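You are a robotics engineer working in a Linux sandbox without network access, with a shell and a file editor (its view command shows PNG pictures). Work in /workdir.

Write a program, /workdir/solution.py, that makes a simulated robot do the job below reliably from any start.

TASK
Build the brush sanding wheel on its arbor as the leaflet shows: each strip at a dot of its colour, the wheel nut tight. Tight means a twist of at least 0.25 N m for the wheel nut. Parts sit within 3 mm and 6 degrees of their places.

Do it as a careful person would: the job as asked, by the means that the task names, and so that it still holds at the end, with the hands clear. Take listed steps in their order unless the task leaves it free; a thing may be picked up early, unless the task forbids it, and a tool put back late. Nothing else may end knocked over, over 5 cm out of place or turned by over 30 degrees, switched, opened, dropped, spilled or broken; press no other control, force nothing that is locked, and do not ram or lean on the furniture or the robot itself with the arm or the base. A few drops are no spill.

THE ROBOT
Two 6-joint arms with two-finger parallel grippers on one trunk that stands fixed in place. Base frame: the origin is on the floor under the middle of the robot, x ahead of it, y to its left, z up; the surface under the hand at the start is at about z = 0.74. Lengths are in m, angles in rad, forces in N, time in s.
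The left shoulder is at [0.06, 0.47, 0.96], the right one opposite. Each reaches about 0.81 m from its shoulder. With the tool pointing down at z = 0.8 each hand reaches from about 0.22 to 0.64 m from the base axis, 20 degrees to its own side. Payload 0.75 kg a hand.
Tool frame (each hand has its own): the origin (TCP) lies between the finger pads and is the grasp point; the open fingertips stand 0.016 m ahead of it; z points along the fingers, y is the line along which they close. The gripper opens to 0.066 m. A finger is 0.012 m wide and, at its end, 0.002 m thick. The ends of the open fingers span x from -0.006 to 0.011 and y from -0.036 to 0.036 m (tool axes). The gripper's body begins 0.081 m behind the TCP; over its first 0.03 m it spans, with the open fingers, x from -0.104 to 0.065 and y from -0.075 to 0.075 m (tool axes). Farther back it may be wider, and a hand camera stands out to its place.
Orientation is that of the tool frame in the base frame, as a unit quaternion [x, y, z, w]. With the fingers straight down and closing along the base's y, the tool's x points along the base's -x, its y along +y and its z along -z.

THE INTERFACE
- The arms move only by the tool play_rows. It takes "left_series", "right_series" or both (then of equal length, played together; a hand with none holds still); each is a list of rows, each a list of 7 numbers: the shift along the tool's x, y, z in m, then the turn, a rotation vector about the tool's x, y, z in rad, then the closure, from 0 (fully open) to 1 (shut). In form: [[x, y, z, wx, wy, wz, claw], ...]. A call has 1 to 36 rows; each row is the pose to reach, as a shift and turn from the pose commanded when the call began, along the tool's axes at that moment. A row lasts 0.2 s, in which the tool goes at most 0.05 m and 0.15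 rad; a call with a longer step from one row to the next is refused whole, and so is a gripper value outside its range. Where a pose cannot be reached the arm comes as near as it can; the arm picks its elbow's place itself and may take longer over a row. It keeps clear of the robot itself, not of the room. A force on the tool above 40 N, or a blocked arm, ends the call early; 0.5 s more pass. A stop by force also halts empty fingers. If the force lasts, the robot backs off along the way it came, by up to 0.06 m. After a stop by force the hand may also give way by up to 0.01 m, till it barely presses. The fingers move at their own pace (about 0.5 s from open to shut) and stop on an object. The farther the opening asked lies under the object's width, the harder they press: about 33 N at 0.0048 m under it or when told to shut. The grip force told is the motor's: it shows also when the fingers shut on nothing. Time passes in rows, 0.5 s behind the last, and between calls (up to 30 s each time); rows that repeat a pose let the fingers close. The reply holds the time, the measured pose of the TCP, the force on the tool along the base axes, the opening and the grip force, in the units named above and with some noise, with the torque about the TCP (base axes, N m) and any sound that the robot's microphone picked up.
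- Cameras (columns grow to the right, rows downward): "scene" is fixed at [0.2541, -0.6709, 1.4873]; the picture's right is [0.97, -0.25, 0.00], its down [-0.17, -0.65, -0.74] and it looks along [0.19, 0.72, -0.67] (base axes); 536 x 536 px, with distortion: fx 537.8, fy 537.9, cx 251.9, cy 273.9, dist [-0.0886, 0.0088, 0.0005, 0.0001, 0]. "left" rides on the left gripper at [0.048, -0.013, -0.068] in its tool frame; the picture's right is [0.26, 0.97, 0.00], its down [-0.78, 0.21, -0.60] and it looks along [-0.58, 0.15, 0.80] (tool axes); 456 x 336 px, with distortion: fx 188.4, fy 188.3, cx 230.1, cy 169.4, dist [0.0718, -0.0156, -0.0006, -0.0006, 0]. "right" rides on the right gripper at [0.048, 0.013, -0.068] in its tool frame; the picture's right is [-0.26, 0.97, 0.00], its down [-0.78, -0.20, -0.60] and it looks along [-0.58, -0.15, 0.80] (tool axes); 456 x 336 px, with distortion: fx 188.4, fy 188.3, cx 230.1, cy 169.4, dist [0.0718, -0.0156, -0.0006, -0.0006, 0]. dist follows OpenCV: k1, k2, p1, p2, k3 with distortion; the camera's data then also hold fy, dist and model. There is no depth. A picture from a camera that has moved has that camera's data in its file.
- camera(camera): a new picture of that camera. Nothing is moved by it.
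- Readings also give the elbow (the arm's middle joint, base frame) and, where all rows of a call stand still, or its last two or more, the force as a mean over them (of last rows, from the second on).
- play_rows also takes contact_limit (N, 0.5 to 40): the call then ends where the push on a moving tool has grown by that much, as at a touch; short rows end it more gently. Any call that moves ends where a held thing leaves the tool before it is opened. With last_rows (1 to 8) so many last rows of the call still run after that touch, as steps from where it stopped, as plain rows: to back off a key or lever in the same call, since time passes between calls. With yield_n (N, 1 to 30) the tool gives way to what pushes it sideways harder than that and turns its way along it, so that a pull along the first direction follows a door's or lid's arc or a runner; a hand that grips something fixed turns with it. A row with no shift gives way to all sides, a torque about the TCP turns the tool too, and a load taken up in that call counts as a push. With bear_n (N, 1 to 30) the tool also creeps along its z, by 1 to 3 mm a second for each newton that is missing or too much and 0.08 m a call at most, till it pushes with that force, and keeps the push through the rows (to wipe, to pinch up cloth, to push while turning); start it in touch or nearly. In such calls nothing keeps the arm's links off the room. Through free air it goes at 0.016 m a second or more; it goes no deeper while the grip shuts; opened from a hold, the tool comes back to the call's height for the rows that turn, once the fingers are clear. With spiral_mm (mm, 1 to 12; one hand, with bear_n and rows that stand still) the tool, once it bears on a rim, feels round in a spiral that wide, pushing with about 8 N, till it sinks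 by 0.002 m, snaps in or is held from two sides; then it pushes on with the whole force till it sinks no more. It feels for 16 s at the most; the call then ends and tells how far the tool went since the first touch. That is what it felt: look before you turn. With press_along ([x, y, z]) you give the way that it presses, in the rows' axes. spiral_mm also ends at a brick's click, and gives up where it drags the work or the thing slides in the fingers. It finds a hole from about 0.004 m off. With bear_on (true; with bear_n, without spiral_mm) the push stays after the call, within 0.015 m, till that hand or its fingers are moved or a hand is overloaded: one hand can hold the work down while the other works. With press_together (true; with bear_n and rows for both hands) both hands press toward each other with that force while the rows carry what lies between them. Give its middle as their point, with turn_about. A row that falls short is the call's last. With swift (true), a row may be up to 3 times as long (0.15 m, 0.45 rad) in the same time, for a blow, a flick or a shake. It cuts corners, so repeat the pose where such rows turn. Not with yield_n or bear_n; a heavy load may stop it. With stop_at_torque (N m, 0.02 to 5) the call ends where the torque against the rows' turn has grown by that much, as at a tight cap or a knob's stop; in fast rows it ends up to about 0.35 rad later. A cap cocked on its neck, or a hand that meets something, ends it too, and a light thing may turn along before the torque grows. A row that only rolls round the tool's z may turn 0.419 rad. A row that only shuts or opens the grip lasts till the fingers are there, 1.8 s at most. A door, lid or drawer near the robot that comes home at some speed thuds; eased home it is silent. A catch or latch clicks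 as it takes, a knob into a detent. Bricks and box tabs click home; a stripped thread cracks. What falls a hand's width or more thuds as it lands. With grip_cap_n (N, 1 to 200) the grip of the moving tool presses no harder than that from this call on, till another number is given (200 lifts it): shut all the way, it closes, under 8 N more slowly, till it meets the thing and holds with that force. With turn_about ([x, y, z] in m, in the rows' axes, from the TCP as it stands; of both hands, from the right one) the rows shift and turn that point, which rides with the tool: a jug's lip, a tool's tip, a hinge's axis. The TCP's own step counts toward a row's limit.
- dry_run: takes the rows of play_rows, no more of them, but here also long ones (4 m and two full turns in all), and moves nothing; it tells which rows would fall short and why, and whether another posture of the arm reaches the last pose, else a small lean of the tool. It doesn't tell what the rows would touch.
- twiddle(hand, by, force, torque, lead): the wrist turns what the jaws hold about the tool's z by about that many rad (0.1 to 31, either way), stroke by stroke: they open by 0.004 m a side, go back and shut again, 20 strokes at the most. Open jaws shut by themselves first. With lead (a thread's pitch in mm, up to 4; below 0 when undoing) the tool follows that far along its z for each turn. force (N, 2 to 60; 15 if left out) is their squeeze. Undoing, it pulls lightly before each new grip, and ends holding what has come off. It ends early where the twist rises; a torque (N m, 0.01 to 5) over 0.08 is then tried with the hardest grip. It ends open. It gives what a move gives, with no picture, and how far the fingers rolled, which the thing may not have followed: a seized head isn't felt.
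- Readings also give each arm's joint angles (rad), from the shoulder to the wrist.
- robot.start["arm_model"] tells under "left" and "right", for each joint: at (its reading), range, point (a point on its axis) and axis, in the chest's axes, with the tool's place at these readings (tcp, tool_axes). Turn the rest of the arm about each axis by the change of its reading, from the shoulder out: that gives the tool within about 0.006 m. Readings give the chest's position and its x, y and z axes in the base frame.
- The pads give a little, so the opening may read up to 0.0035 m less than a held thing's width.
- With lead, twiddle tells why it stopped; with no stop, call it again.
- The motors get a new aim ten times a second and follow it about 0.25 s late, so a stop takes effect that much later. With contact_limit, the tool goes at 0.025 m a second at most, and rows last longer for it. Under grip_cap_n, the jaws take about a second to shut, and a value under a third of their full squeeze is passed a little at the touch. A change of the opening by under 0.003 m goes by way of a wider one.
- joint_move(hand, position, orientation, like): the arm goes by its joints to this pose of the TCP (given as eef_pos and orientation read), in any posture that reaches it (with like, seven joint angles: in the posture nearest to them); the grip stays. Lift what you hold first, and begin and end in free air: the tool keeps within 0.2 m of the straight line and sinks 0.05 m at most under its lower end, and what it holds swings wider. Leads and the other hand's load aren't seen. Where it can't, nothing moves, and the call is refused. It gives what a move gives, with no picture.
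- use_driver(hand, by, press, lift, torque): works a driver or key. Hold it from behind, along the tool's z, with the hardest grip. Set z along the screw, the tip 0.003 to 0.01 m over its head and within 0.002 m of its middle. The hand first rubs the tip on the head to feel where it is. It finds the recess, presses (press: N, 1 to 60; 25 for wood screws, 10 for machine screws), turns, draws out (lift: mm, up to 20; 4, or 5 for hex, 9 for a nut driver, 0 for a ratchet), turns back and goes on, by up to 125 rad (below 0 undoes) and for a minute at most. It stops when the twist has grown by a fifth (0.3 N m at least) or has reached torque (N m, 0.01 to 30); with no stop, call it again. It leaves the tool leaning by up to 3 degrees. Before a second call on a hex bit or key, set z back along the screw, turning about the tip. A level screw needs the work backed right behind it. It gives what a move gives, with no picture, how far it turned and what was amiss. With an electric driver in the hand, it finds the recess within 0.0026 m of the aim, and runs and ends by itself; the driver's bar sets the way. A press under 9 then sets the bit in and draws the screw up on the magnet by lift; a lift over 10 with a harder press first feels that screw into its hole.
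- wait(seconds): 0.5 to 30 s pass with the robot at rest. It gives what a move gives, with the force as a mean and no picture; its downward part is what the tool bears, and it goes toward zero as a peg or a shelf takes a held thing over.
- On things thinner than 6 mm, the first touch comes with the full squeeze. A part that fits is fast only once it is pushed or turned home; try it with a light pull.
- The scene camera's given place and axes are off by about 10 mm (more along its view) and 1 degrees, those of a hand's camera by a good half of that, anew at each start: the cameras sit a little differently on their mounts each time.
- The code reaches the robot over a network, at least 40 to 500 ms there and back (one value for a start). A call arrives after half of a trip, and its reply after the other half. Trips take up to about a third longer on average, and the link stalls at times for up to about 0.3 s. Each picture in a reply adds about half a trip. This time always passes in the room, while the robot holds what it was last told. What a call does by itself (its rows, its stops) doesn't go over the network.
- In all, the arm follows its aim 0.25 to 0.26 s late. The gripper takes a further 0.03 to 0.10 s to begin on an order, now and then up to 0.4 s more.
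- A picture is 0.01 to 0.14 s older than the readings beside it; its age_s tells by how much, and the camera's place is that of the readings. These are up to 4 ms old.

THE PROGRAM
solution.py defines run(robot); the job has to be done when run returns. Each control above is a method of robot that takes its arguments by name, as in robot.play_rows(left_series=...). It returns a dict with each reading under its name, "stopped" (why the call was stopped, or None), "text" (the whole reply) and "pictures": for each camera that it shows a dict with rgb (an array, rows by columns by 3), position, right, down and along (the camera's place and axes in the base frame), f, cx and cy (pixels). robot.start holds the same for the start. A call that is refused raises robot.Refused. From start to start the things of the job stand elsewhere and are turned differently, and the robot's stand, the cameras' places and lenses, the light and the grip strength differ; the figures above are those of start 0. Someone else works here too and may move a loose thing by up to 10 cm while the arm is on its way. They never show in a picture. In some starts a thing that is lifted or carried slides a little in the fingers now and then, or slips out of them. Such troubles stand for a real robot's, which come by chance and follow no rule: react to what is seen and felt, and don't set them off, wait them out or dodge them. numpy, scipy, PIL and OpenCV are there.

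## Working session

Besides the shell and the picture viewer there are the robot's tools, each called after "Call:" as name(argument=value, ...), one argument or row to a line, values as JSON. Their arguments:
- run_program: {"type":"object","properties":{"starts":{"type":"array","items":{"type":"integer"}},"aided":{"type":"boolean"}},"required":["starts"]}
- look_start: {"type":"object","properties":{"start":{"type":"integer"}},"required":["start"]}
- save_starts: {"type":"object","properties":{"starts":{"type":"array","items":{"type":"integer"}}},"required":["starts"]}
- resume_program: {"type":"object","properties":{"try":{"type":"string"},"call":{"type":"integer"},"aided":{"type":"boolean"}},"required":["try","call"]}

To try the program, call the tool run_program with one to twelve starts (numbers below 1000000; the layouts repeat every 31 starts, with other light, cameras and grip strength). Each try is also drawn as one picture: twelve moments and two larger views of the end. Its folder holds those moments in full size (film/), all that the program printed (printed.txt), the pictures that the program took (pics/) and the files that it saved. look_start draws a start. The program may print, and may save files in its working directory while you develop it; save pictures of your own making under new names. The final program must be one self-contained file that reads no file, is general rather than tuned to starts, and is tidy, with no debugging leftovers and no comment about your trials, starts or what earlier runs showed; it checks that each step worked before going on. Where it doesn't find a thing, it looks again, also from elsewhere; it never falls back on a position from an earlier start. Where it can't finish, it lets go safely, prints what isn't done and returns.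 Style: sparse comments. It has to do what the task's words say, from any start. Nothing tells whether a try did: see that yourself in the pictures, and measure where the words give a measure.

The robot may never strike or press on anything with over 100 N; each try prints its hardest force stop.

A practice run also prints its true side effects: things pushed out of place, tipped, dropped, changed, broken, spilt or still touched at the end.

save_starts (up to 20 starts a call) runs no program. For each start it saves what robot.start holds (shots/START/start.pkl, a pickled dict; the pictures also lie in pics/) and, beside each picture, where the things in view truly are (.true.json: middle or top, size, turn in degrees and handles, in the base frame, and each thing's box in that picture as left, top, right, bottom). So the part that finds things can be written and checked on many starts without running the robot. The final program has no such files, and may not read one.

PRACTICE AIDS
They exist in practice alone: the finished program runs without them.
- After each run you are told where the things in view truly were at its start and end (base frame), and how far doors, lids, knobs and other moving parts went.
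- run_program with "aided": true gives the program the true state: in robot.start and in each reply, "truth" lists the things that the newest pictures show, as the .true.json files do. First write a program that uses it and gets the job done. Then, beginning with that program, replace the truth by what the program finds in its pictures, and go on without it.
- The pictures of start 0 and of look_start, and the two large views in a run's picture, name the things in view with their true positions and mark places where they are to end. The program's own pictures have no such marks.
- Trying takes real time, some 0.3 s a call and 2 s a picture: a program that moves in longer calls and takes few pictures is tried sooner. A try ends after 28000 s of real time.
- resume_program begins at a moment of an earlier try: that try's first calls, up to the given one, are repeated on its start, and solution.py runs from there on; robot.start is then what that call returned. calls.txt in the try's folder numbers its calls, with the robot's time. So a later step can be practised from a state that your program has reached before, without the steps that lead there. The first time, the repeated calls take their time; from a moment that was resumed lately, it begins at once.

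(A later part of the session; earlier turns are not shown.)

```bash
cd /workdir && cat src/e_find.py
```

```text
# ---------------------------------------------------------------- finding things

def ground_map(view, z, centre, half, cell):
    """The picture laid on the plane at height z: colours, which cells are seen, and the cells' places."""
    xs = centre[0] + np.arange(-half[0], half[0], cell)
    ys = centre[1] + np.arange(-half[1], half[1], cell)
    P = np.stack([*np.meshgrid(xs, ys, indexing="ij"), np.full((len(xs), len(ys)), z)], -1)
    C = apply(inv(view.T), P)
    uv = view.project(C)
    seen = (C[..., 2] > 0.02) & (view.sample(view.free(), uv) > 0.99)
    seen &= (view.T[2, 3] - z) > 0.35 * np.linalg.norm(C, axis=-1)
    return view.sample(view.soft, uv), seen, P


def peaks(score, count, spread, floor):
    top = (score >= cv2.dilate(score, np.ones((spread, spread), np.uint8))) & (score > floor)
    index = np.argwhere(top)
    return [tuple(i) for i in index[np.argsort(-score[top])][:count]]


def outline_places(view, loops, z, centre, half, cell, yaws=(0.0,), count=5):
    """Likely places (score, x, y, yaw) of a level outline at height z, given as closed loops in mm."""
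    rgb, seen, P = ground_map(view, z, centre, half, cell)
    grey = cv2.GaussianBlur(np.log(rgb.mean(2) + 30), (0, 0), 0.8)
    g = cv2.Scharr(grey, -1, 0, 1, scale=1 / 32) + 1j * cv2.Scharr(grey, -1, 1, 0, scale=1 / 32)
    field = g ** 2 / np.maximum(np.abs(g), 0.04) / (np.abs(g) + 1e-6) * cv2.erode(seen.astype(np.uint8), np.ones((5, 5)))
    n = int(np.linalg.norm(np.concatenate(loops), axis=1).max() * MM / cell) + 3
    found = []
    for yaw in yaws:
        kernel, total = np.zeros((2 * n + 1, 2 * n + 1), complex), 0
        for loop in loops:
            points = (loop @ [1, 1j]) * np.exp(1j * yaw) * MM / cell
            for a, b in zip(points, np.roll(points, -1)):
                steps = int(2 * abs(b - a)) + 1
                p = a + (b - a) * (np.arange(steps) + 0.5) / steps
                np.add.at(kernel, (np.rint(p.real).astype(int) + n, np.rint(p.imag).astype(int) + n),
                          -(b - a) ** 2 / abs(b - a) / steps)
                total += abs(b - a)
        score = sum(cv2.filter2D(part(field).astype(np.float32), -1, part(kernel / total).astype(np.float32),
                                 borderType=cv2.BORDER_CONSTANT) for part in (np.real, np.imag))
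        found += [(score[i], *P[i][:2], yaw) for i in peaks(score, count, max(3, n // 2), 0.2)]
    return sorted(found, reverse=True)[:count]


def refine(view, shape, guess, sigma, radius=0.0, depths=(1.0,), count=1):
    """Fits of a shape near a guess (base frame), first slid by up to radius (m); camera frame, the best first."""
    prior = inv(view.T) @ guess
    reach = radius * view.f[0] / max(np.linalg.norm(prior[:3, 3]), 0.05)
    starts = [pose(prior[:3, :3], prior[:3, 3] * depth) for depth in depths]
    if radius:
        starts = [T for start in starts for T in slide(view, shape, start, reach, count)] or starts
    return sorted((fit_edges(view, shape, T, prior, sigma, (5, 4, 3, 2, 1.5, 1.5)) for T in starts), key=lambda fit: -fit.score)


def adjoint(T):
    x, y, z = T[:3, 3]
    A = np.zeros((6, 6))
    A[:3, :3] = A[3:, 3:] = T[:3, :3]
    A[:3, 3:] = np.array([[0, -z, y], [z, 0, -x], [-y, x, 0]]) @ T[:3, :3]
    return A


def calibrate(arms, sightings, plate):
    """Joint offsets of both arms and the plate's pose, from (arm, joint readings, fit of the plate) triples."""
    whiten = []
    for arm, _, fit in sightings:
        A = adjoint(inv(fit.T) @ arm.mount @ shift(z=-0.03))
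        cover = 9 * np.linalg.inv(fit.info + np.eye(6)) + A @ np.diag([0.0008 ** 2] * 3 + [0.006 ** 2] * 3) @ A.T
        whiten.append(np.linalg.cholesky(np.linalg.inv(cover)).T)

    def residuals(x):
        offsets, T = dict(zip(arms, x[:12].reshape(2, 6))), pose(rot_z(x[15]), x[12:15])
        misses = [W @ to_vec(inv(fit.T) @ arm.mount @ inv(arm.forward(q + offsets[arm])) @ T)
                  for (arm, q, fit), W in zip(sightings, whiten)]
        return np.r_[np.ravel(misses), x[:12] / np.tile([0.02, 0.025, 0.035, 0.05, 0.05, 0.06], 2), (x[14] - TABLE) / 0.002]

    x = np.r_[arms[0].offsets, arms[1].offsets, plate[:3, 3], yaw_of(plate)]
    for loss in ("soft_l1", "cauchy"):
        x = least_squares(residuals, x, loss=loss, f_scale=2.0, x_scale=0.01).x
    arms[0].offsets, arms[1].offsets = x[:6], x[6:12]
    misses = np.linalg.norm(residuals(x)[:-13].reshape(-1, 6), axis=1)
    return pose(rot_z(x[15]), x[12:15]), misses


def paint(view, kind, T):
    """The share of the kind's coloured spots that look right with the thing at T (camera frame); None if few are seen."""
    eye, shares, counts = inv(T)[:3, 3], [], []
    for points, normal, test in kind.spots:
        P = points * MM
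        P = P[(unit(eye - P) @ normal > 0.12) & view.sees(apply(T, P))]
        P = P[~hidden(P + 0.5 * MM * normal, eye, kind.shape.solids)]
        hits = test(view.sample(view.soft, view.project(apply(T, P))) / view.white)
        shares.append(hits.sum() / max(len(hits), 1))
        counts.append(min(len(hits), 5))
    return np.average(shares, weights=counts) if sum(counts) >= 4 else None


def rest_sigma(kind, T, across, yaw, tilt=0.015):
    """How far a thing that rests on something level may differ from the guess T, as an information matrix."""
    axes = adjoint(pose(T[:3, :3]) @ shift(*-kind.middle * [1, 1, 0]))
    return axes.T @ np.diag(np.array([across, across, 0.1 * tilt, tilt, tilt, 0.002 if kind.round else yaw]) ** -2.0) @ axes


def sight(view, kind, guess, sigma, radius=0.0, depths=(1.0,), count=1, coloured=True):
    """A fit of the kind near a guess, whose score also counts colour and how much of the thing is in view."""
    fits = refine(view, kind.shape, guess, sigma, radius, depths, count)
    for fit in fits:
        colour = paint(view, kind, fit.T) if coloured else 1.0
        fit.score *= 0.8 if colour is None else min(1.0, 0.15 + 1.1 * colour)
        fit.score *= min(1.0, fit.count / (0.3 * len(kind.shape.facing(fit.T)[0]) + 10))
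        fit.world = view.T @ fit.T
    return max(fits, key=lambda fit: fit.score)


def dot_places(view, z, centre, half, cell=1.5 * MM):
    """Likely places (score, x, y, yaw) of the hub's ring of alternating dots."""
    rgb, seen, P = ground_map(view, z, centre, half, cell)
    rgb = rgb / view.white
    blueness = ((rgb[..., 2] - rgb[..., 0]) / (rgb.sum(2) + 0.3) * seen).astype(np.float32)
    s = np.arange(-14, 15) * cell
    w = s[:, None] + 1j * s
    ring = np.exp(-((np.abs(w) - DOT_RADIUS) / 0.0025) ** 2)
    kernel = ring / ring.sum() * np.exp(6j * np.angle(w))
    answer = sum(k * cv2.filter2D(blueness, -1, part(kernel).astype(np.float32)) for k, part in ((1, np.real), (1j, np.imag)))
    score = np.abs(answer).astype(np.float32)
    return [(score[i], *P[i][:2], np.angle(answer[i]) / 6) for i in peaks(score, 2, 21, 0.02)]


def find_round(views, kind, floor=TABLE):
    """Poses of upright things of a round kind, the surest first."""
    found = []
    for view in views:
        z = floor + kind.block.top - MM
        centre = view.on_plane(view.c - [0, 40], z)
        centre = view.T[:3, 3] + (centre - view.T[:3, 3]) * min(1.0, 0.3 / np.linalg.norm(centre - view.T[:3, 3]))
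        if kind is HUB:
            places = dot_places(view, z, centre, (0.3, 0.3))
        else:
            yaws = (0.0,) if kind.round else np.arange(0, 72, 12) * DEG
            places = outline_places(view, kind.outline, z, centre, (0.3, 0.3), 0.002, yaws, 4)
        for _, x, y, yaw in places:
            T = shift(x, y, floor) @ turn(yaw)
            fit = sight(view, kind, T, rest_sigma(kind, T, 0.005, 0.1), 0.003)
            if fit.score > 0.45:
                found.append((fit.score * min(1.0, 0.3 / np.linalg.norm(fit.T[:3, 3])), view, fit.world))
    clusters = []
    for score, view, T in sorted(found, key=lambda f: -f[0]):
        near = [c for c in clusters if np.linalg.norm(c[1][:3, 3] - T[:3, 3]) < 0.015]
        if near:
            near[0][0].setdefault(view, score)
        else:
            clusters.append(({view: score}, T))
    return sorted(((sum(scores.values()), kind.settled(T)) for scores, T in clusters), key=lambda c: -c[0])


def silhouette(view, blocks):
    mask = np.zeros(view.valid.shape, np.uint8)
    for block in blocks:
        P = apply(inv(view.T), block.surface())
        if (P[:, 2] > 0.02).sum() > 2:
            corners = view.project(P[P[:, 2] > 0.02]).clip(-3000, 3000).astype(np.int32)
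            cv2.fillConvexPoly(mask, cv2.convexHull(corners), 1)
    return cv2.dilate(mask, np.ones((7, 7), np.uint8)) > 0


def strip_evidence(view, kind, alike, others):
    """How much each pixel speaks for a strip's colour and for its bristles. alike: known blocks that may show that colour."""
    rgb, same = view.soft / view.white, silhouette(view, alike)
    known = same | silhouette(view, others)
    against = np.where(known, -0.3, -1.0)
    layers = np.stack([np.where(kind.colour(rgb), ~same, against), np.where(is_wood(rgb), ~known, against)], -1)
    return cv2.GaussianBlur((layers * view.free()[..., None]).astype(np.float32), (0, 0), 1.2)


def find_strip(views, kind, alike, others):
    """Likely poses of a strip in any attitude: a random search for the pose that covers most of its colours in all views."""
    random, (points, normals, bristles) = np.random.default_rng(0), kind.skin()
    evidence = [strip_evidence(view, kind, alike, others) for view in views]

    def merit(R, p):
        P, N, total = points @ R.swapaxes(1, 2) + p[:, None], normals @ R.swapaxes(1, 2), 0
        for view, layers in zip(views, evidence):
            ray = view.T[:3, 3] - P
            far = np.linalg.norm(ray, axis=-1)
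            layer = view.sample(layers, view.project(-ray @ view.T[:3, :3]))
            area = np.maximum((ray * N).sum(-1), 0) / far / np.maximum(far, 0.2) ** 2
            total = total + (area * np.where(bristles, layer[..., 1], layer[..., 0])).sum(1)
        return total - 3 * np.maximum(TABLE - 0.002 - P[..., 2].min(1), 0)

    seeds = []
    for view, layers in zip(views, evidence):
        pixels = np.argwhere(layers[..., 0] > 0.6)[:, ::-1]
        for z in (0.004, 0.004, 0.03, 0.06, 0.1) if len(pixels) else ():
            seeds += list(view.on_plane(pixels[random.integers(len(pixels), size=min(len(pixels), 400))], TABLE + z))
    seeds = np.array([p for p in seeds if 0.15 < p[0] < 0.9 and abs(p[1]) < 0.65])
    if not len(seeds):
        return []
    p = seeds[random.integers(len(seeds), size=6000)] + random.normal(size=(6000, 3)) * [0.01, 0.01, 0]
    yaws = Rotation.from_rotvec(random.uniform(0, 2 * np.pi, (6000, 1)) * UP).as_matrix()
    R = yaws @ np.array([rest[:3, :3] for rest in kind.rests])[np.where(p[:, 2] < TABLE + 0.01, random.integers(1, 3, 6000), 0)]
    tumbled = (p[:, 2] > TABLE + 0.01) & (random.random(6000) < 0.6)
    R[tumbled] = Rotation.from_quat(random.normal(size=(6000, 4))).as_matrix()[tumbled]
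    score = merit(R, p)
    for count, spread in zip(np.geomspace(60, 6, 20).astype(int), np.geomspace(1, 0.1, 20)):
        k = np.argsort(-score)[:count]
        noise = random.normal(size=(count, 40, 6)) * spread * (random.random((count, 40, 6)) < 0.6)
        noise[:, 0] = 0
        R = Rotation.from_rotvec(0.3 * noise[..., :3].reshape(-1, 3)).as_matrix() @ np.repeat(R[k], 40, 0)
        p = (p[k, None] + 0.009 * noise[..., 3:]).reshape(-1, 3)
        score = merit(R, p)
        k = score.reshape(count, 40).argmax(1) + 40 * np.arange(count)
        R, p, score = R[k], p[k], score[k]
    best, p = score.max(), p[score.argmax()]
    R = np.array([R[score.argmax()] @ rot_x(flip) @ rot_y(k * np.pi / 2) for flip in (0, np.pi) for k in range(4)])
    score = merit(R, np.tile(p + 0.002 * UP, (8, 1)))
    return [pose(turned, p) @ shift(*-kind.middle) for turned in R[score > 0.7 * score.max()] if best > 0.01]


def confirm(views, kind, guesses):
    """The mean score and pose of the guess whose edges and colours fit the three nearest views best."""
    results = [(0.0, None)]
    for T in guesses:
        middle = apply(T, kind.middle)
        near = sorted((view for view in views if view.sees(apply(inv(view.T), [middle]))[0]),
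                      key=lambda view: np.linalg.norm(view.T[:3, 3] - middle))[:3]
        for across, angle in ((0.004, 0.1), (0.002, 0.05)) if near else ():
            T = kind.settled(T)
            fits = [sight(view, kind, T, rest_sigma(kind, T, across, angle, angle / 3), across) for view in near]
            scores = np.array([fit.score for fit in fits])
            T = T @ to_pose(np.average([to_vec(inv(T) @ fit.world) for fit in fits], axis=0, weights=scores ** 3 + 1e-9))
        if near:
            results.append(((scores.mean() + scores.max()) / 2, kind.settled(T)))
    return max(results, key=lambda result: result[0])


def nut_height(view, axis, span, floor):
    """How high the nut's foot stands over the given point, told by its brass bush; None if that shows less than floor."""
    rgb = view.soft / view.white
    yellow = ((rgb[..., :2].min(2) - rgb[..., 2]) / (rgb.sum(2) + 0.3)).astype(np.float32)
    side = unit(np.cross(UP, axis - view.T[:3, 3]))
    places = np.array([d * side + h * UP for d in np.arange(-3, 3.1, 0.5) * MM for h in np.arange(*span, 0.25 * MM)])
    bush, knob = (view.sample(yellow, view.pixel(axis + places[:, None] + level(circle(r * MM, 24), NUT_TOP))) for r in (6.5, 13))
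    score = bush.mean(1) - np.abs(knob).mean(1)
    return places[score.argmax(), 2] if score.max() > floor else None


def combine(views, kind, T, across, yaw):
    """The level pose of a thing near T on which the views agree, and its best score."""
    fits = [sight(view, kind, T, rest_sigma(kind, T, across, yaw), across) for view in views]
    weights = np.array([fit.score ** 3 * fit.count / np.linalg.norm(fit.T[:3, 3]) ** 2 for fit in fits]) + 1e-9
    move = np.average([to_vec(inv(T) @ fit.world) for fit in fits], axis=0, weights=weights)
    return T @ shift(*move[:2]) @ turn(move[5]), max(fit.score for fit in fits)


def find_racks(views):
    """Poses of the racks, each turned so that its strips' beads lie toward +y, with the kind of strips in it."""
    centre, half, cell = (0.52, 0.03), (0.36, 0.62), 0.004
    votes = total = 0
    for view in views:
        rgb, seen, P = ground_map(view, TABLE + 0.015, centre, half, cell)
        rgb = rgb / view.white
        weight = (seen & ~is_red(rgb) & ~is_blue(rgb)) / np.linalg.norm(P - view.T[:3, 3], axis=-1) ** 2
        votes, total = votes + weight * is_wood(rgb), total + weight
    wood = (votes / np.maximum(total, 1e-6) - 0.4 * (total > 0)).astype(np.float32)
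    s = np.arange(-40, 41) * cell
    found = []
    for yaw in np.arange(-90, 90, 3) * DEG:
        w = (s[:, None] + 1j * s) * np.exp(-1j * yaw)
        inside = (np.abs(w.real) < 0.128) & (np.abs(w.imag) < 0.041)
        score = cv2.filter2D(wood, -1, (inside / inside.sum()).astype(np.float32), borderType=cv2.BORDER_CONSTANT)
        found += [(score[i], *P[i][:2], yaw) for i in peaks(score, 3, 31, 0.2)]
    racks = []
    for _, x, y, yaw in sorted(found, reverse=True):
        if all(np.hypot(x - T[0, 3], y - T[1, 3]) > 0.15 for T, _ in racks):
            T = shift(x, y, TABLE) @ turn(yaw)
            near = [view for view in views if np.linalg.norm(view.T[:3, 3] - T[:3, 3]) < 0.42]
            for across in (0.012, 0.004):
                T = combine(near or views, RACK, T, across, 0.05)[0]
            options = [(T @ R, kind) for R in RACK.turns for kind in (COARSE, FINE)]
            racks.append(max(options, key=lambda o: sum(painted(near, o[1], o[0] @ pocket) for pocket in POCKETS)))
    return racks


def painted(views, kind, T):
    shares = [paint(view, kind, inv(view.T) @ T) for view in views]
    return np.mean([s for s in shares if s is not None] or [0.0])


def find_leaflet(views, plate):
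    """The leaflet's pose: its foot is a long line behind the plate, along which its outline is slid."""
    foot, lines = [np.array([[0, -220.0], [0, 220]])], []
    for view in views:
        lines += outline_places(view, foot, TABLE, plate[:2, 3] + [0.17, 0], (0.12, 0.45), 0.004, np.arange(-21, 22, 1.5) * DEG, 2)
    options = []
    for _, x, y, yaw in sorted((line for line in lines if line[1] > plate[0, 3] + 0.07), reverse=True)[:8]:
        T = shift(x, y, TABLE) @ turn(yaw) @ shift(y=plate[1, 3] - y)
        steps, score = np.arange(-0.15, 0.15, 0.003), 0
        for view in views:
            k, _, normal, dark = LEAFLET.visible(view, inv(view.T) @ T)
            uv = view.pixel(apply(T, LEAFLET.rows[k, None, :3] + steps[:, None] * [0, 1, 0]))
            if len(k):
                clear = [contrast(view, uv + d * normal[:, None], normal, dark)[1] for d in (-3, -1.5, 0, 1.5, 3)]
                score = score + np.minimum(np.max(clear, 0) / 0.05, 1).sum(0)
        options.append((np.max(score), T @ shift(y=steps[np.argmax(score)])))
    return max(options, key=lambda option: option[0])[1] if options else None
```

```bash
cd /workdir && cat src/g_handle.py
```

```text
# ---------------------------------------------------------------- finding and handling loose things

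STAND_OFF = 0.04
REGRASP_COST = 2.0


class Handler(Cell):
    """Finds loose things, and brings them to where they are wanted, changing the hold on the table if need be."""

    def take_stock(self):
        views = self.survey()
        self.things = [Thing(kind) for kind in (HUB, FLANGE, FLANGE, NUT, COLLAR)]
        for thing in self.things:
            thing.T = self.spot_round(views, thing.kind, [0])[1]
        racks = find_racks(views)[:2]
        if len({kind for _, kind in racks}) < 2:
            racks = find_racks(views + self.overview(0.24, 0.6))[:2]
        if len({kind for _, kind in racks}) < 2:
            raise Failed("the racks of strips are not found")
        for T, kind in racks:
            rack = Thing(RACK, T)
            self.things.append(rack)
            for pocket in POCKETS:
                self.things.append(Thing(kind, T @ pocket))
                self.things[-1].rack = rack
        self.unknown = []

    def loose(self, *kinds):
        return [thing for thing in self.things if thing.kind in kinds and not thing.fitted]

    def spot_round(self, views, kind, floors):
        """The score and pose of the surest upright thing on one of these levels that is not a known one."""
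        others = self.blocks(*self.unknown)
        found = [(score, T) for floor in floors for score, T in find_round(views, kind, TABLE + floor)
                 if score > 0.5 and min(block.distance(apply(T, kind.middle)) for block in others) > 0.003]
        return max(found, key=lambda option: option[0], default=(0, None))

    def follow_rack(self, views, rack):
        """Takes up a shift of a rack, with the strips in it."""
        parts = [rack] + [thing for thing in self.things if thing.rack is rack and thing.T is not None]
        moves = [np.eye(4)] + [T @ inv(rack.T) for T, _ in find_racks(views) if gap(T, rack.T)[0] < 0.13]
        scores = [np.mean([painted(views, part.kind, move @ part.T) for part in parts]) for move in moves]
        if max(scores) > scores[0] + 0.25:
            for part in parts:
                part.T = moves[np.argmax(scores)] @ part.T

    def spot(self, views, thing):
        """Gives the thing its pose in these views, if they show it."""
        kind = thing.kind
        if kind in (COARSE, FINE):
            if thing.rack:
                self.follow_rack(views, thing.rack)
            alike = [other.block() for other in self.things if other.T is not None and other.kind in (kind, HUB)]
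            guesses = find_strip(views, kind, alike + self.arbor + [self.leaflet], self.blocks(*self.unknown)[1:])
            score, T = confirm([self.cover(view) for view in views], kind, guesses)
        else:
            heights = np.arange(self.stack, STUD_TOP, 0.007) if kind is not NUT else ()
            score, T = confirm(views, kind, [self.plate @ shift(z=height) for height in heights])
            if score < 0.55:
                score, T = self.spot_round(views, kind, [0, PLATE_RIM, RACK.block.top] + [self.stack] * (self.stack > 0.09))
        thing.T = T if score > 0.4 else None
        return thing.T is not None

    def search(self, thing):
        """Looks for a thing round its last place, then all over the table."""
        views, centre = [], thing.last_place
        self.unknown = [Block(shift(z=TABLE), 0.075, half=(2, 2))]
        try:
            if centre is not None:
                views = self.look_round(centre)
            if not (views and self.spot(views, thing)) and not self.spot(views + self.overview(0.26, 0.4), thing):
                raise Failed(f"the {thing.kind.name} is not found")
            found = thing.T
            if centre is None or np.linalg.norm((found[:3, 3] - centre)[:2]) > 0.12:
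                thing.lose()
                if not self.spot(self.look_round(found[:3, 3]), thing):
                    thing.T = found
        finally:
            self.unknown = []

    def look_round(self, place):
        return [self.look_at(np.r_[place[:2], TABLE + 0.02], 0.23, None, bearing, slant)
                for bearing, slant in ((np.pi, 0.2), (np.pi / 2, 0.6), (-np.pi / 2, 0.6))]

    def hold_costs(self, thing, places, rise, grasps=None, ignored=(), added=()):
        """For each place, arm and grasp: the cost of the best turn of the thing, and which turn that is."""
        kind, blocks, grasps = thing.kind, self.blocks(thing, *ignored) + list(added), grasps or thing.grasps()
        turned = (np.array(places)[:, None] @ kind.turns).reshape(-1, 4, 4)
        cost = np.full((len(turned), 2, len(grasps)), np.inf)
        for (a, arm), (g, grasp) in itertools.product(enumerate(self.arms), enumerate(grasps)):
            T = turned @ grasp.T
            slack = np.min([arm.slack(P) for P in (T, T @ shift(z=-STAND_OFF - 0.015), shift(z=rise) @ T)], 0)
            k = np.flatnonzero(slack > -0.025)
            if len(k):
                free = np.min([room(*hand_points(grasp.opening), P, blocks) for P in (T[k], T[k] @ shift(z=-STAND_OFF))], 0)
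                strain = 4 * np.maximum(0.3 - slack[k], 0) + (slack[k] < 0.04) * (3 - 30 * slack[k])
                squeeze = 150 * np.maximum(0.005 - free, 0) + 1500 * np.maximum(-free, 0)
                cost[k, a, g] = np.where(free < -0.004, np.inf, grasp.cost + strain + squeeze)
        cost = cost.reshape(len(places), len(kind.turns), 2, -1)
        return cost.min(1), cost.argmin(1)

    def stations(self, thing, shunned=(), lying=False):
        """Free places on the table at which the thing may be put down, and how tight each is."""
        spots = np.array([(x, y, TABLE) for x in np.arange(0.33, 0.5, 0.02) for y in np.arange(-0.3, 0.33, 0.02)])
        free = np.min([block.distance(spots + 0.005 * UP) for block in self.blocks(thing) + list(shunned)], 0)
        chosen = []
        for k in np.argsort(-np.minimum(free, 0.075) + 0.02 * np.abs(spots[:, 1]) + 0.05 * np.abs(spots[:, 0] - 0.37)):
            if len(chosen) < 8 and all(np.linalg.norm(spots[k] - spots[j]) > 0.07 for j in chosen):
                chosen.append(k)
        ways = [turn(yaw) @ thing.kind.rests[0] for yaw in np.arange(0, 359 / len(thing.kind.turns), 15) * DEG]
        ways += [turn(yaw) @ rest for rest in thing.kind.rests[1:] for yaw in np.arange(0, 359, 45) * DEG if lying]
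        return ([shift(*spots[k]) @ way for k in chosen for way in ways],
                np.repeat(np.where(free[chosen] > 0.04, 40 * np.maximum(0.075 - free[chosen], 0), np.inf), len(ways)))

    def route(self, thing, goals, rise):
        """The next move: its cost, arm and grasp, the turn at the pick, where the thing goes, and the goal's number if it is one."""
        pick, pick_turn = self.hold_costs(thing, [thing.T], 0.04)
        put, put_turn = self.hold_costs(thing, goals, rise)
        put[:, :, len(thing.kind.grasps):] = np.inf
        places = list(goals)
        if not (pick + put).min() < pick.min() + put.min() + REGRASP_COST:
            stations, tight = self.stations(thing, lying=thing.fallen())
            at, at_turn = self.hold_costs(thing, stations, 0.04)
            direct = put
            for _ in range(3):
                onward = (at + put.min(0)).min((1, 2)) + REGRASP_COST + tight
                put = np.r_[direct, at + onward[:, None, None]]
            places, put_turn = places + stations, np.r_[put_turn, at_turn]
        n, a, g = np.unravel_index((pick + put).argmin(), put.shape)
        turns = thing.kind.turns
        return ((pick + put)[n, a, g], self.arms[a], thing.grasps()[g], turns[pick_turn[0, a, g]],
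                places[n] @ turns[put_turn[n, a, g]], n if n < len(goals) else None)

    def move_aside(self, thing, shunned):
        """Stands a part at a free place away from the shunned block; tells whether there was a way."""
        stations, tight = self.stations(thing, [shunned])
        places = [place for place, cost in zip(stations, tight) if cost <= tight.min() + 0.5]
        cost, arm, grasp, turned, target, _ = self.route(thing, places, 0.04)
        if np.isfinite(cost):
            self.pick(arm, thing, grasp, turned)
            self.set_down(arm, target, grasp.opening)
        return np.isfinite(cost)

    def make_room(self, thing):
        """Stands a part aside that keeps the hands from this thing."""
        hard = self.hold_costs(thing, [thing.T], 0.04)[0].min()
        options = [(self.hold_costs(thing, [thing.T], 0.04, ignored=[other])[0].min(), k, other)
                   for k, other in enumerate(self.loose(COLLAR, FLANGE, HUB, NUT, COARSE, FINE))
                   if other is not thing and other.T is not None and gap(other.T, thing.T)[0] < 0.2]
        return any(cost < hard - 2 * REGRASP_COST and self.move_aside(other, Block(shift(*thing.T[:2, 3], TABLE), 0.1, 0.12))
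                   for cost, _, other in sorted(options))

    def pick(self, arm, thing, grasp, turned):
        kind, T = thing.kind, thing.T @ turned
        self.travel(arm, T @ grasp.T @ shift(z=-STAND_OFF - 0.012), grasp.opening)
        for _ in range(3):
            ready = T @ grasp.T @ shift(z=-STAND_OFF)
            arm.near(ready, ready @ shift(z=-0.008))
            fit = sight(self.cover(arm.look(), thing), kind, T, rest_sigma(kind, T, 0.008, 0.12), 0.015, count=3)
            if fit.score < (0.42 if kind.round else 0.5):
                thing.lose()
                raise Lost(f"the {kind.name} is not where it was")
            (far, angle), T = gap(T, fit.world), kind.settled(fit.world)
            thing.T = T
            if far < 0.008 and angle < 0.12:
                break
        goal = T @ grasp.T
        if arm.reach(goal, goal @ shift(z=-0.03), 0, 1) > 1.6 * MM:
            arm.reach(goal, goal @ shift(z=-0.008), 1.6 * MM, 2)
        if grasp.press:
            arm.press_on(goal, shift(z=-grasp.press) @ goal)
        thing.held = inv(arm.T) @ T
        thing.held[1, 3] = inv(grasp.T)[1, 3]
        if abs(arm.grip(0) - grasp.width) > 0.004:
            self.let_go(arm, grasp.opening)
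            thing.lose()
            raise Lost(f"the grip missed the {kind.name}")
        arm.load, arm.grasp, thing.T, thing.rack = thing, grasp, None, None
        arm.line(shift(z=0.04) @ arm.T, 0.008)

    def let_go(self, arm, opening):
        width = arm.width
        if arm.load:
            arm.release()
        arm.grip(*(min(width + more, opening) for more in (0.004, 0.008)), opening)
        arm.line(arm.T @ shift(z=-STAND_OFF), 0.01)

    def check_hold(self, arm):
        """Measures how the thing sits in the hand, where it may have slid down or swung; returns the picture."""
        thing, view, options = arm.load, arm.look(), []
        kind, edge_on, expected = thing.kind, arm.grasp.width < 0.012, view.tool @ thing.held
        sigma = np.array([0.004] * 3 + [0.04, 0.04, 0.002 if kind.round else 0.04]) * (0.25 if edge_on else 1)
        drops = [drop for drop in (0, 0.006, 0.012) if drop < kind.block.top / 2]
        yaws = (0, -0.15, 0.15, -0.3, 0.3) if kind is NUT else (0,)
        for swings in ((0,), (-0.12, 0.12, -0.25, 0.25, -0.42, 0.42)):
            for swing, drop, yaw in itertools.product(swings, drops, yaws):
                swung = view.tool @ pose(rot_y(swing), (0, 0, 0.009)) @ shift(z=-0.009) @ thing.held
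                fit = sight(view, kind, shift(z=-drop) @ swung @ turn(yaw), sigma, 0.002 if edge_on else 0.005, count=2, coloured=False)
                options.append((fit.score - 0.3 * tilt_of(inv(expected) @ fit.world) - 3 * drop - 0.05 * (swing != 0), fit))
            merit, best = max(options, key=lambda option: option[0])
            if edge_on or merit > 0.72:
                break
        if best.score < (0.25 if edge_on else 0.42):
            raise Lost(f"the {kind.name} sits askew in the hand")
        thing.held = inv(view.tool) @ best.world
        return view

    def check_square(self, arm):
        """As check_hold, for a thing that must not have swung in the fingers."""
        self.check_hold(arm)
        if tilt_of(arm.grasp.T @ arm.load.held) > 0.16:
            raise Lost(f"the {arm.load.kind.name} has swung in the fingers")

    def carry(self, arm, T):
        """Takes the held thing to pose T, coming down on it."""
        goal = T @ inv(arm.load.held)
        if gap(arm.T, goal)[0] > 0.02:
            self.travel(arm, shift(z=0.012) @ goal)
        arm.near(goal, shift(z=0.006) @ goal)

    def set_down(self, arm, T, opening, look=True):
        thing = arm.load
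        self.carry(arm, shift(z=0.022) @ T)
        if look:
            self.check_hold(arm)
        goal = T @ inv(thing.held)
        arm.line(shift(z=0.012) @ goal, 0.005)
        arm.reach(shift(z=0.004) @ goal, shift(z=0.01) @ goal, 2 * MM, 2)
        arm.press_on(shift(z=0.004) @ goal, shift(z=-0.004) @ goal)
        self.let_go(arm, opening)
        thing.T = shift(*(apply(thing.T, thing.kind.middle) - apply(T, thing.kind.middle))[:2]) @ T

    def lift_out(self, arm):
        """Lifts the held thing over the arbor's height; tells whether it came along."""
        start = arm.T
        rise = np.clip(TABLE + STUD_TOP + 0.01 - (start @ arm.load.held)[2, 3], 0.02, 0.12)
        with contextlib.suppress(Stopped):
            arm.line(shift(z=rise) @ start, 0.004)
        return arm.T[2, 3] - start[2, 3] > 0.4 * rise

    def put_aside(self, arm):
        """Puts whatever the hand holds on the table; what is stuck is let go where it is."""
        thing, grasp = arm.load, Grasp(UP, 0, 0, arm.grasp.width)
        if not self.lift_out(arm):
            return self.let_go(arm, grasp.opening)
        thing.goal = None
        stations, tight = self.stations(thing, lying=arm.grasp.press > 0)
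        measured = thing.held
        for share in (0, 0.5, 1):
            thing.held = blend(measured, inv(arm.grasp.T), share)
            grasp.T = shift(z=0.002) @ inv(thing.held)
            cost, best_turn = (a[:, self.arms.index(arm), 0] for a in self.hold_costs(thing, stations, 0.04, [grasp]))
            n = (cost + np.minimum(tight, 10)).argmin()
            if np.isfinite(cost[n]):
                break
        self.set_down(arm, stations[n] @ thing.kind.turns[best_turn[n]], grasp.opening, look=False)

    def fetch(self, thing, goals, rise):
        """Ends with the thing in a hand that can take it to a goal: the arm, the grasp, and that pose."""
        for _ in range(6):
            if thing.T is None:
                self.search(thing)
            cost, arm, grasp, turned, target, number = self.route(thing, goals, rise)
            if self.hold_costs(thing, [thing.T], 0.04)[0].min() > 5 and self.make_room(thing):
                continue
            if not np.isfinite(cost):
                raise Failed(f"no hold takes the {thing.kind.name} to its place")
            self.pick(arm, thing, grasp, turned)
            if number is not None:
                return arm, grasp, target
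            self.set_down(arm, target, grasp.opening)
        raise Failed(f"the {thing.kind.name} does not get into a fit hold")
```

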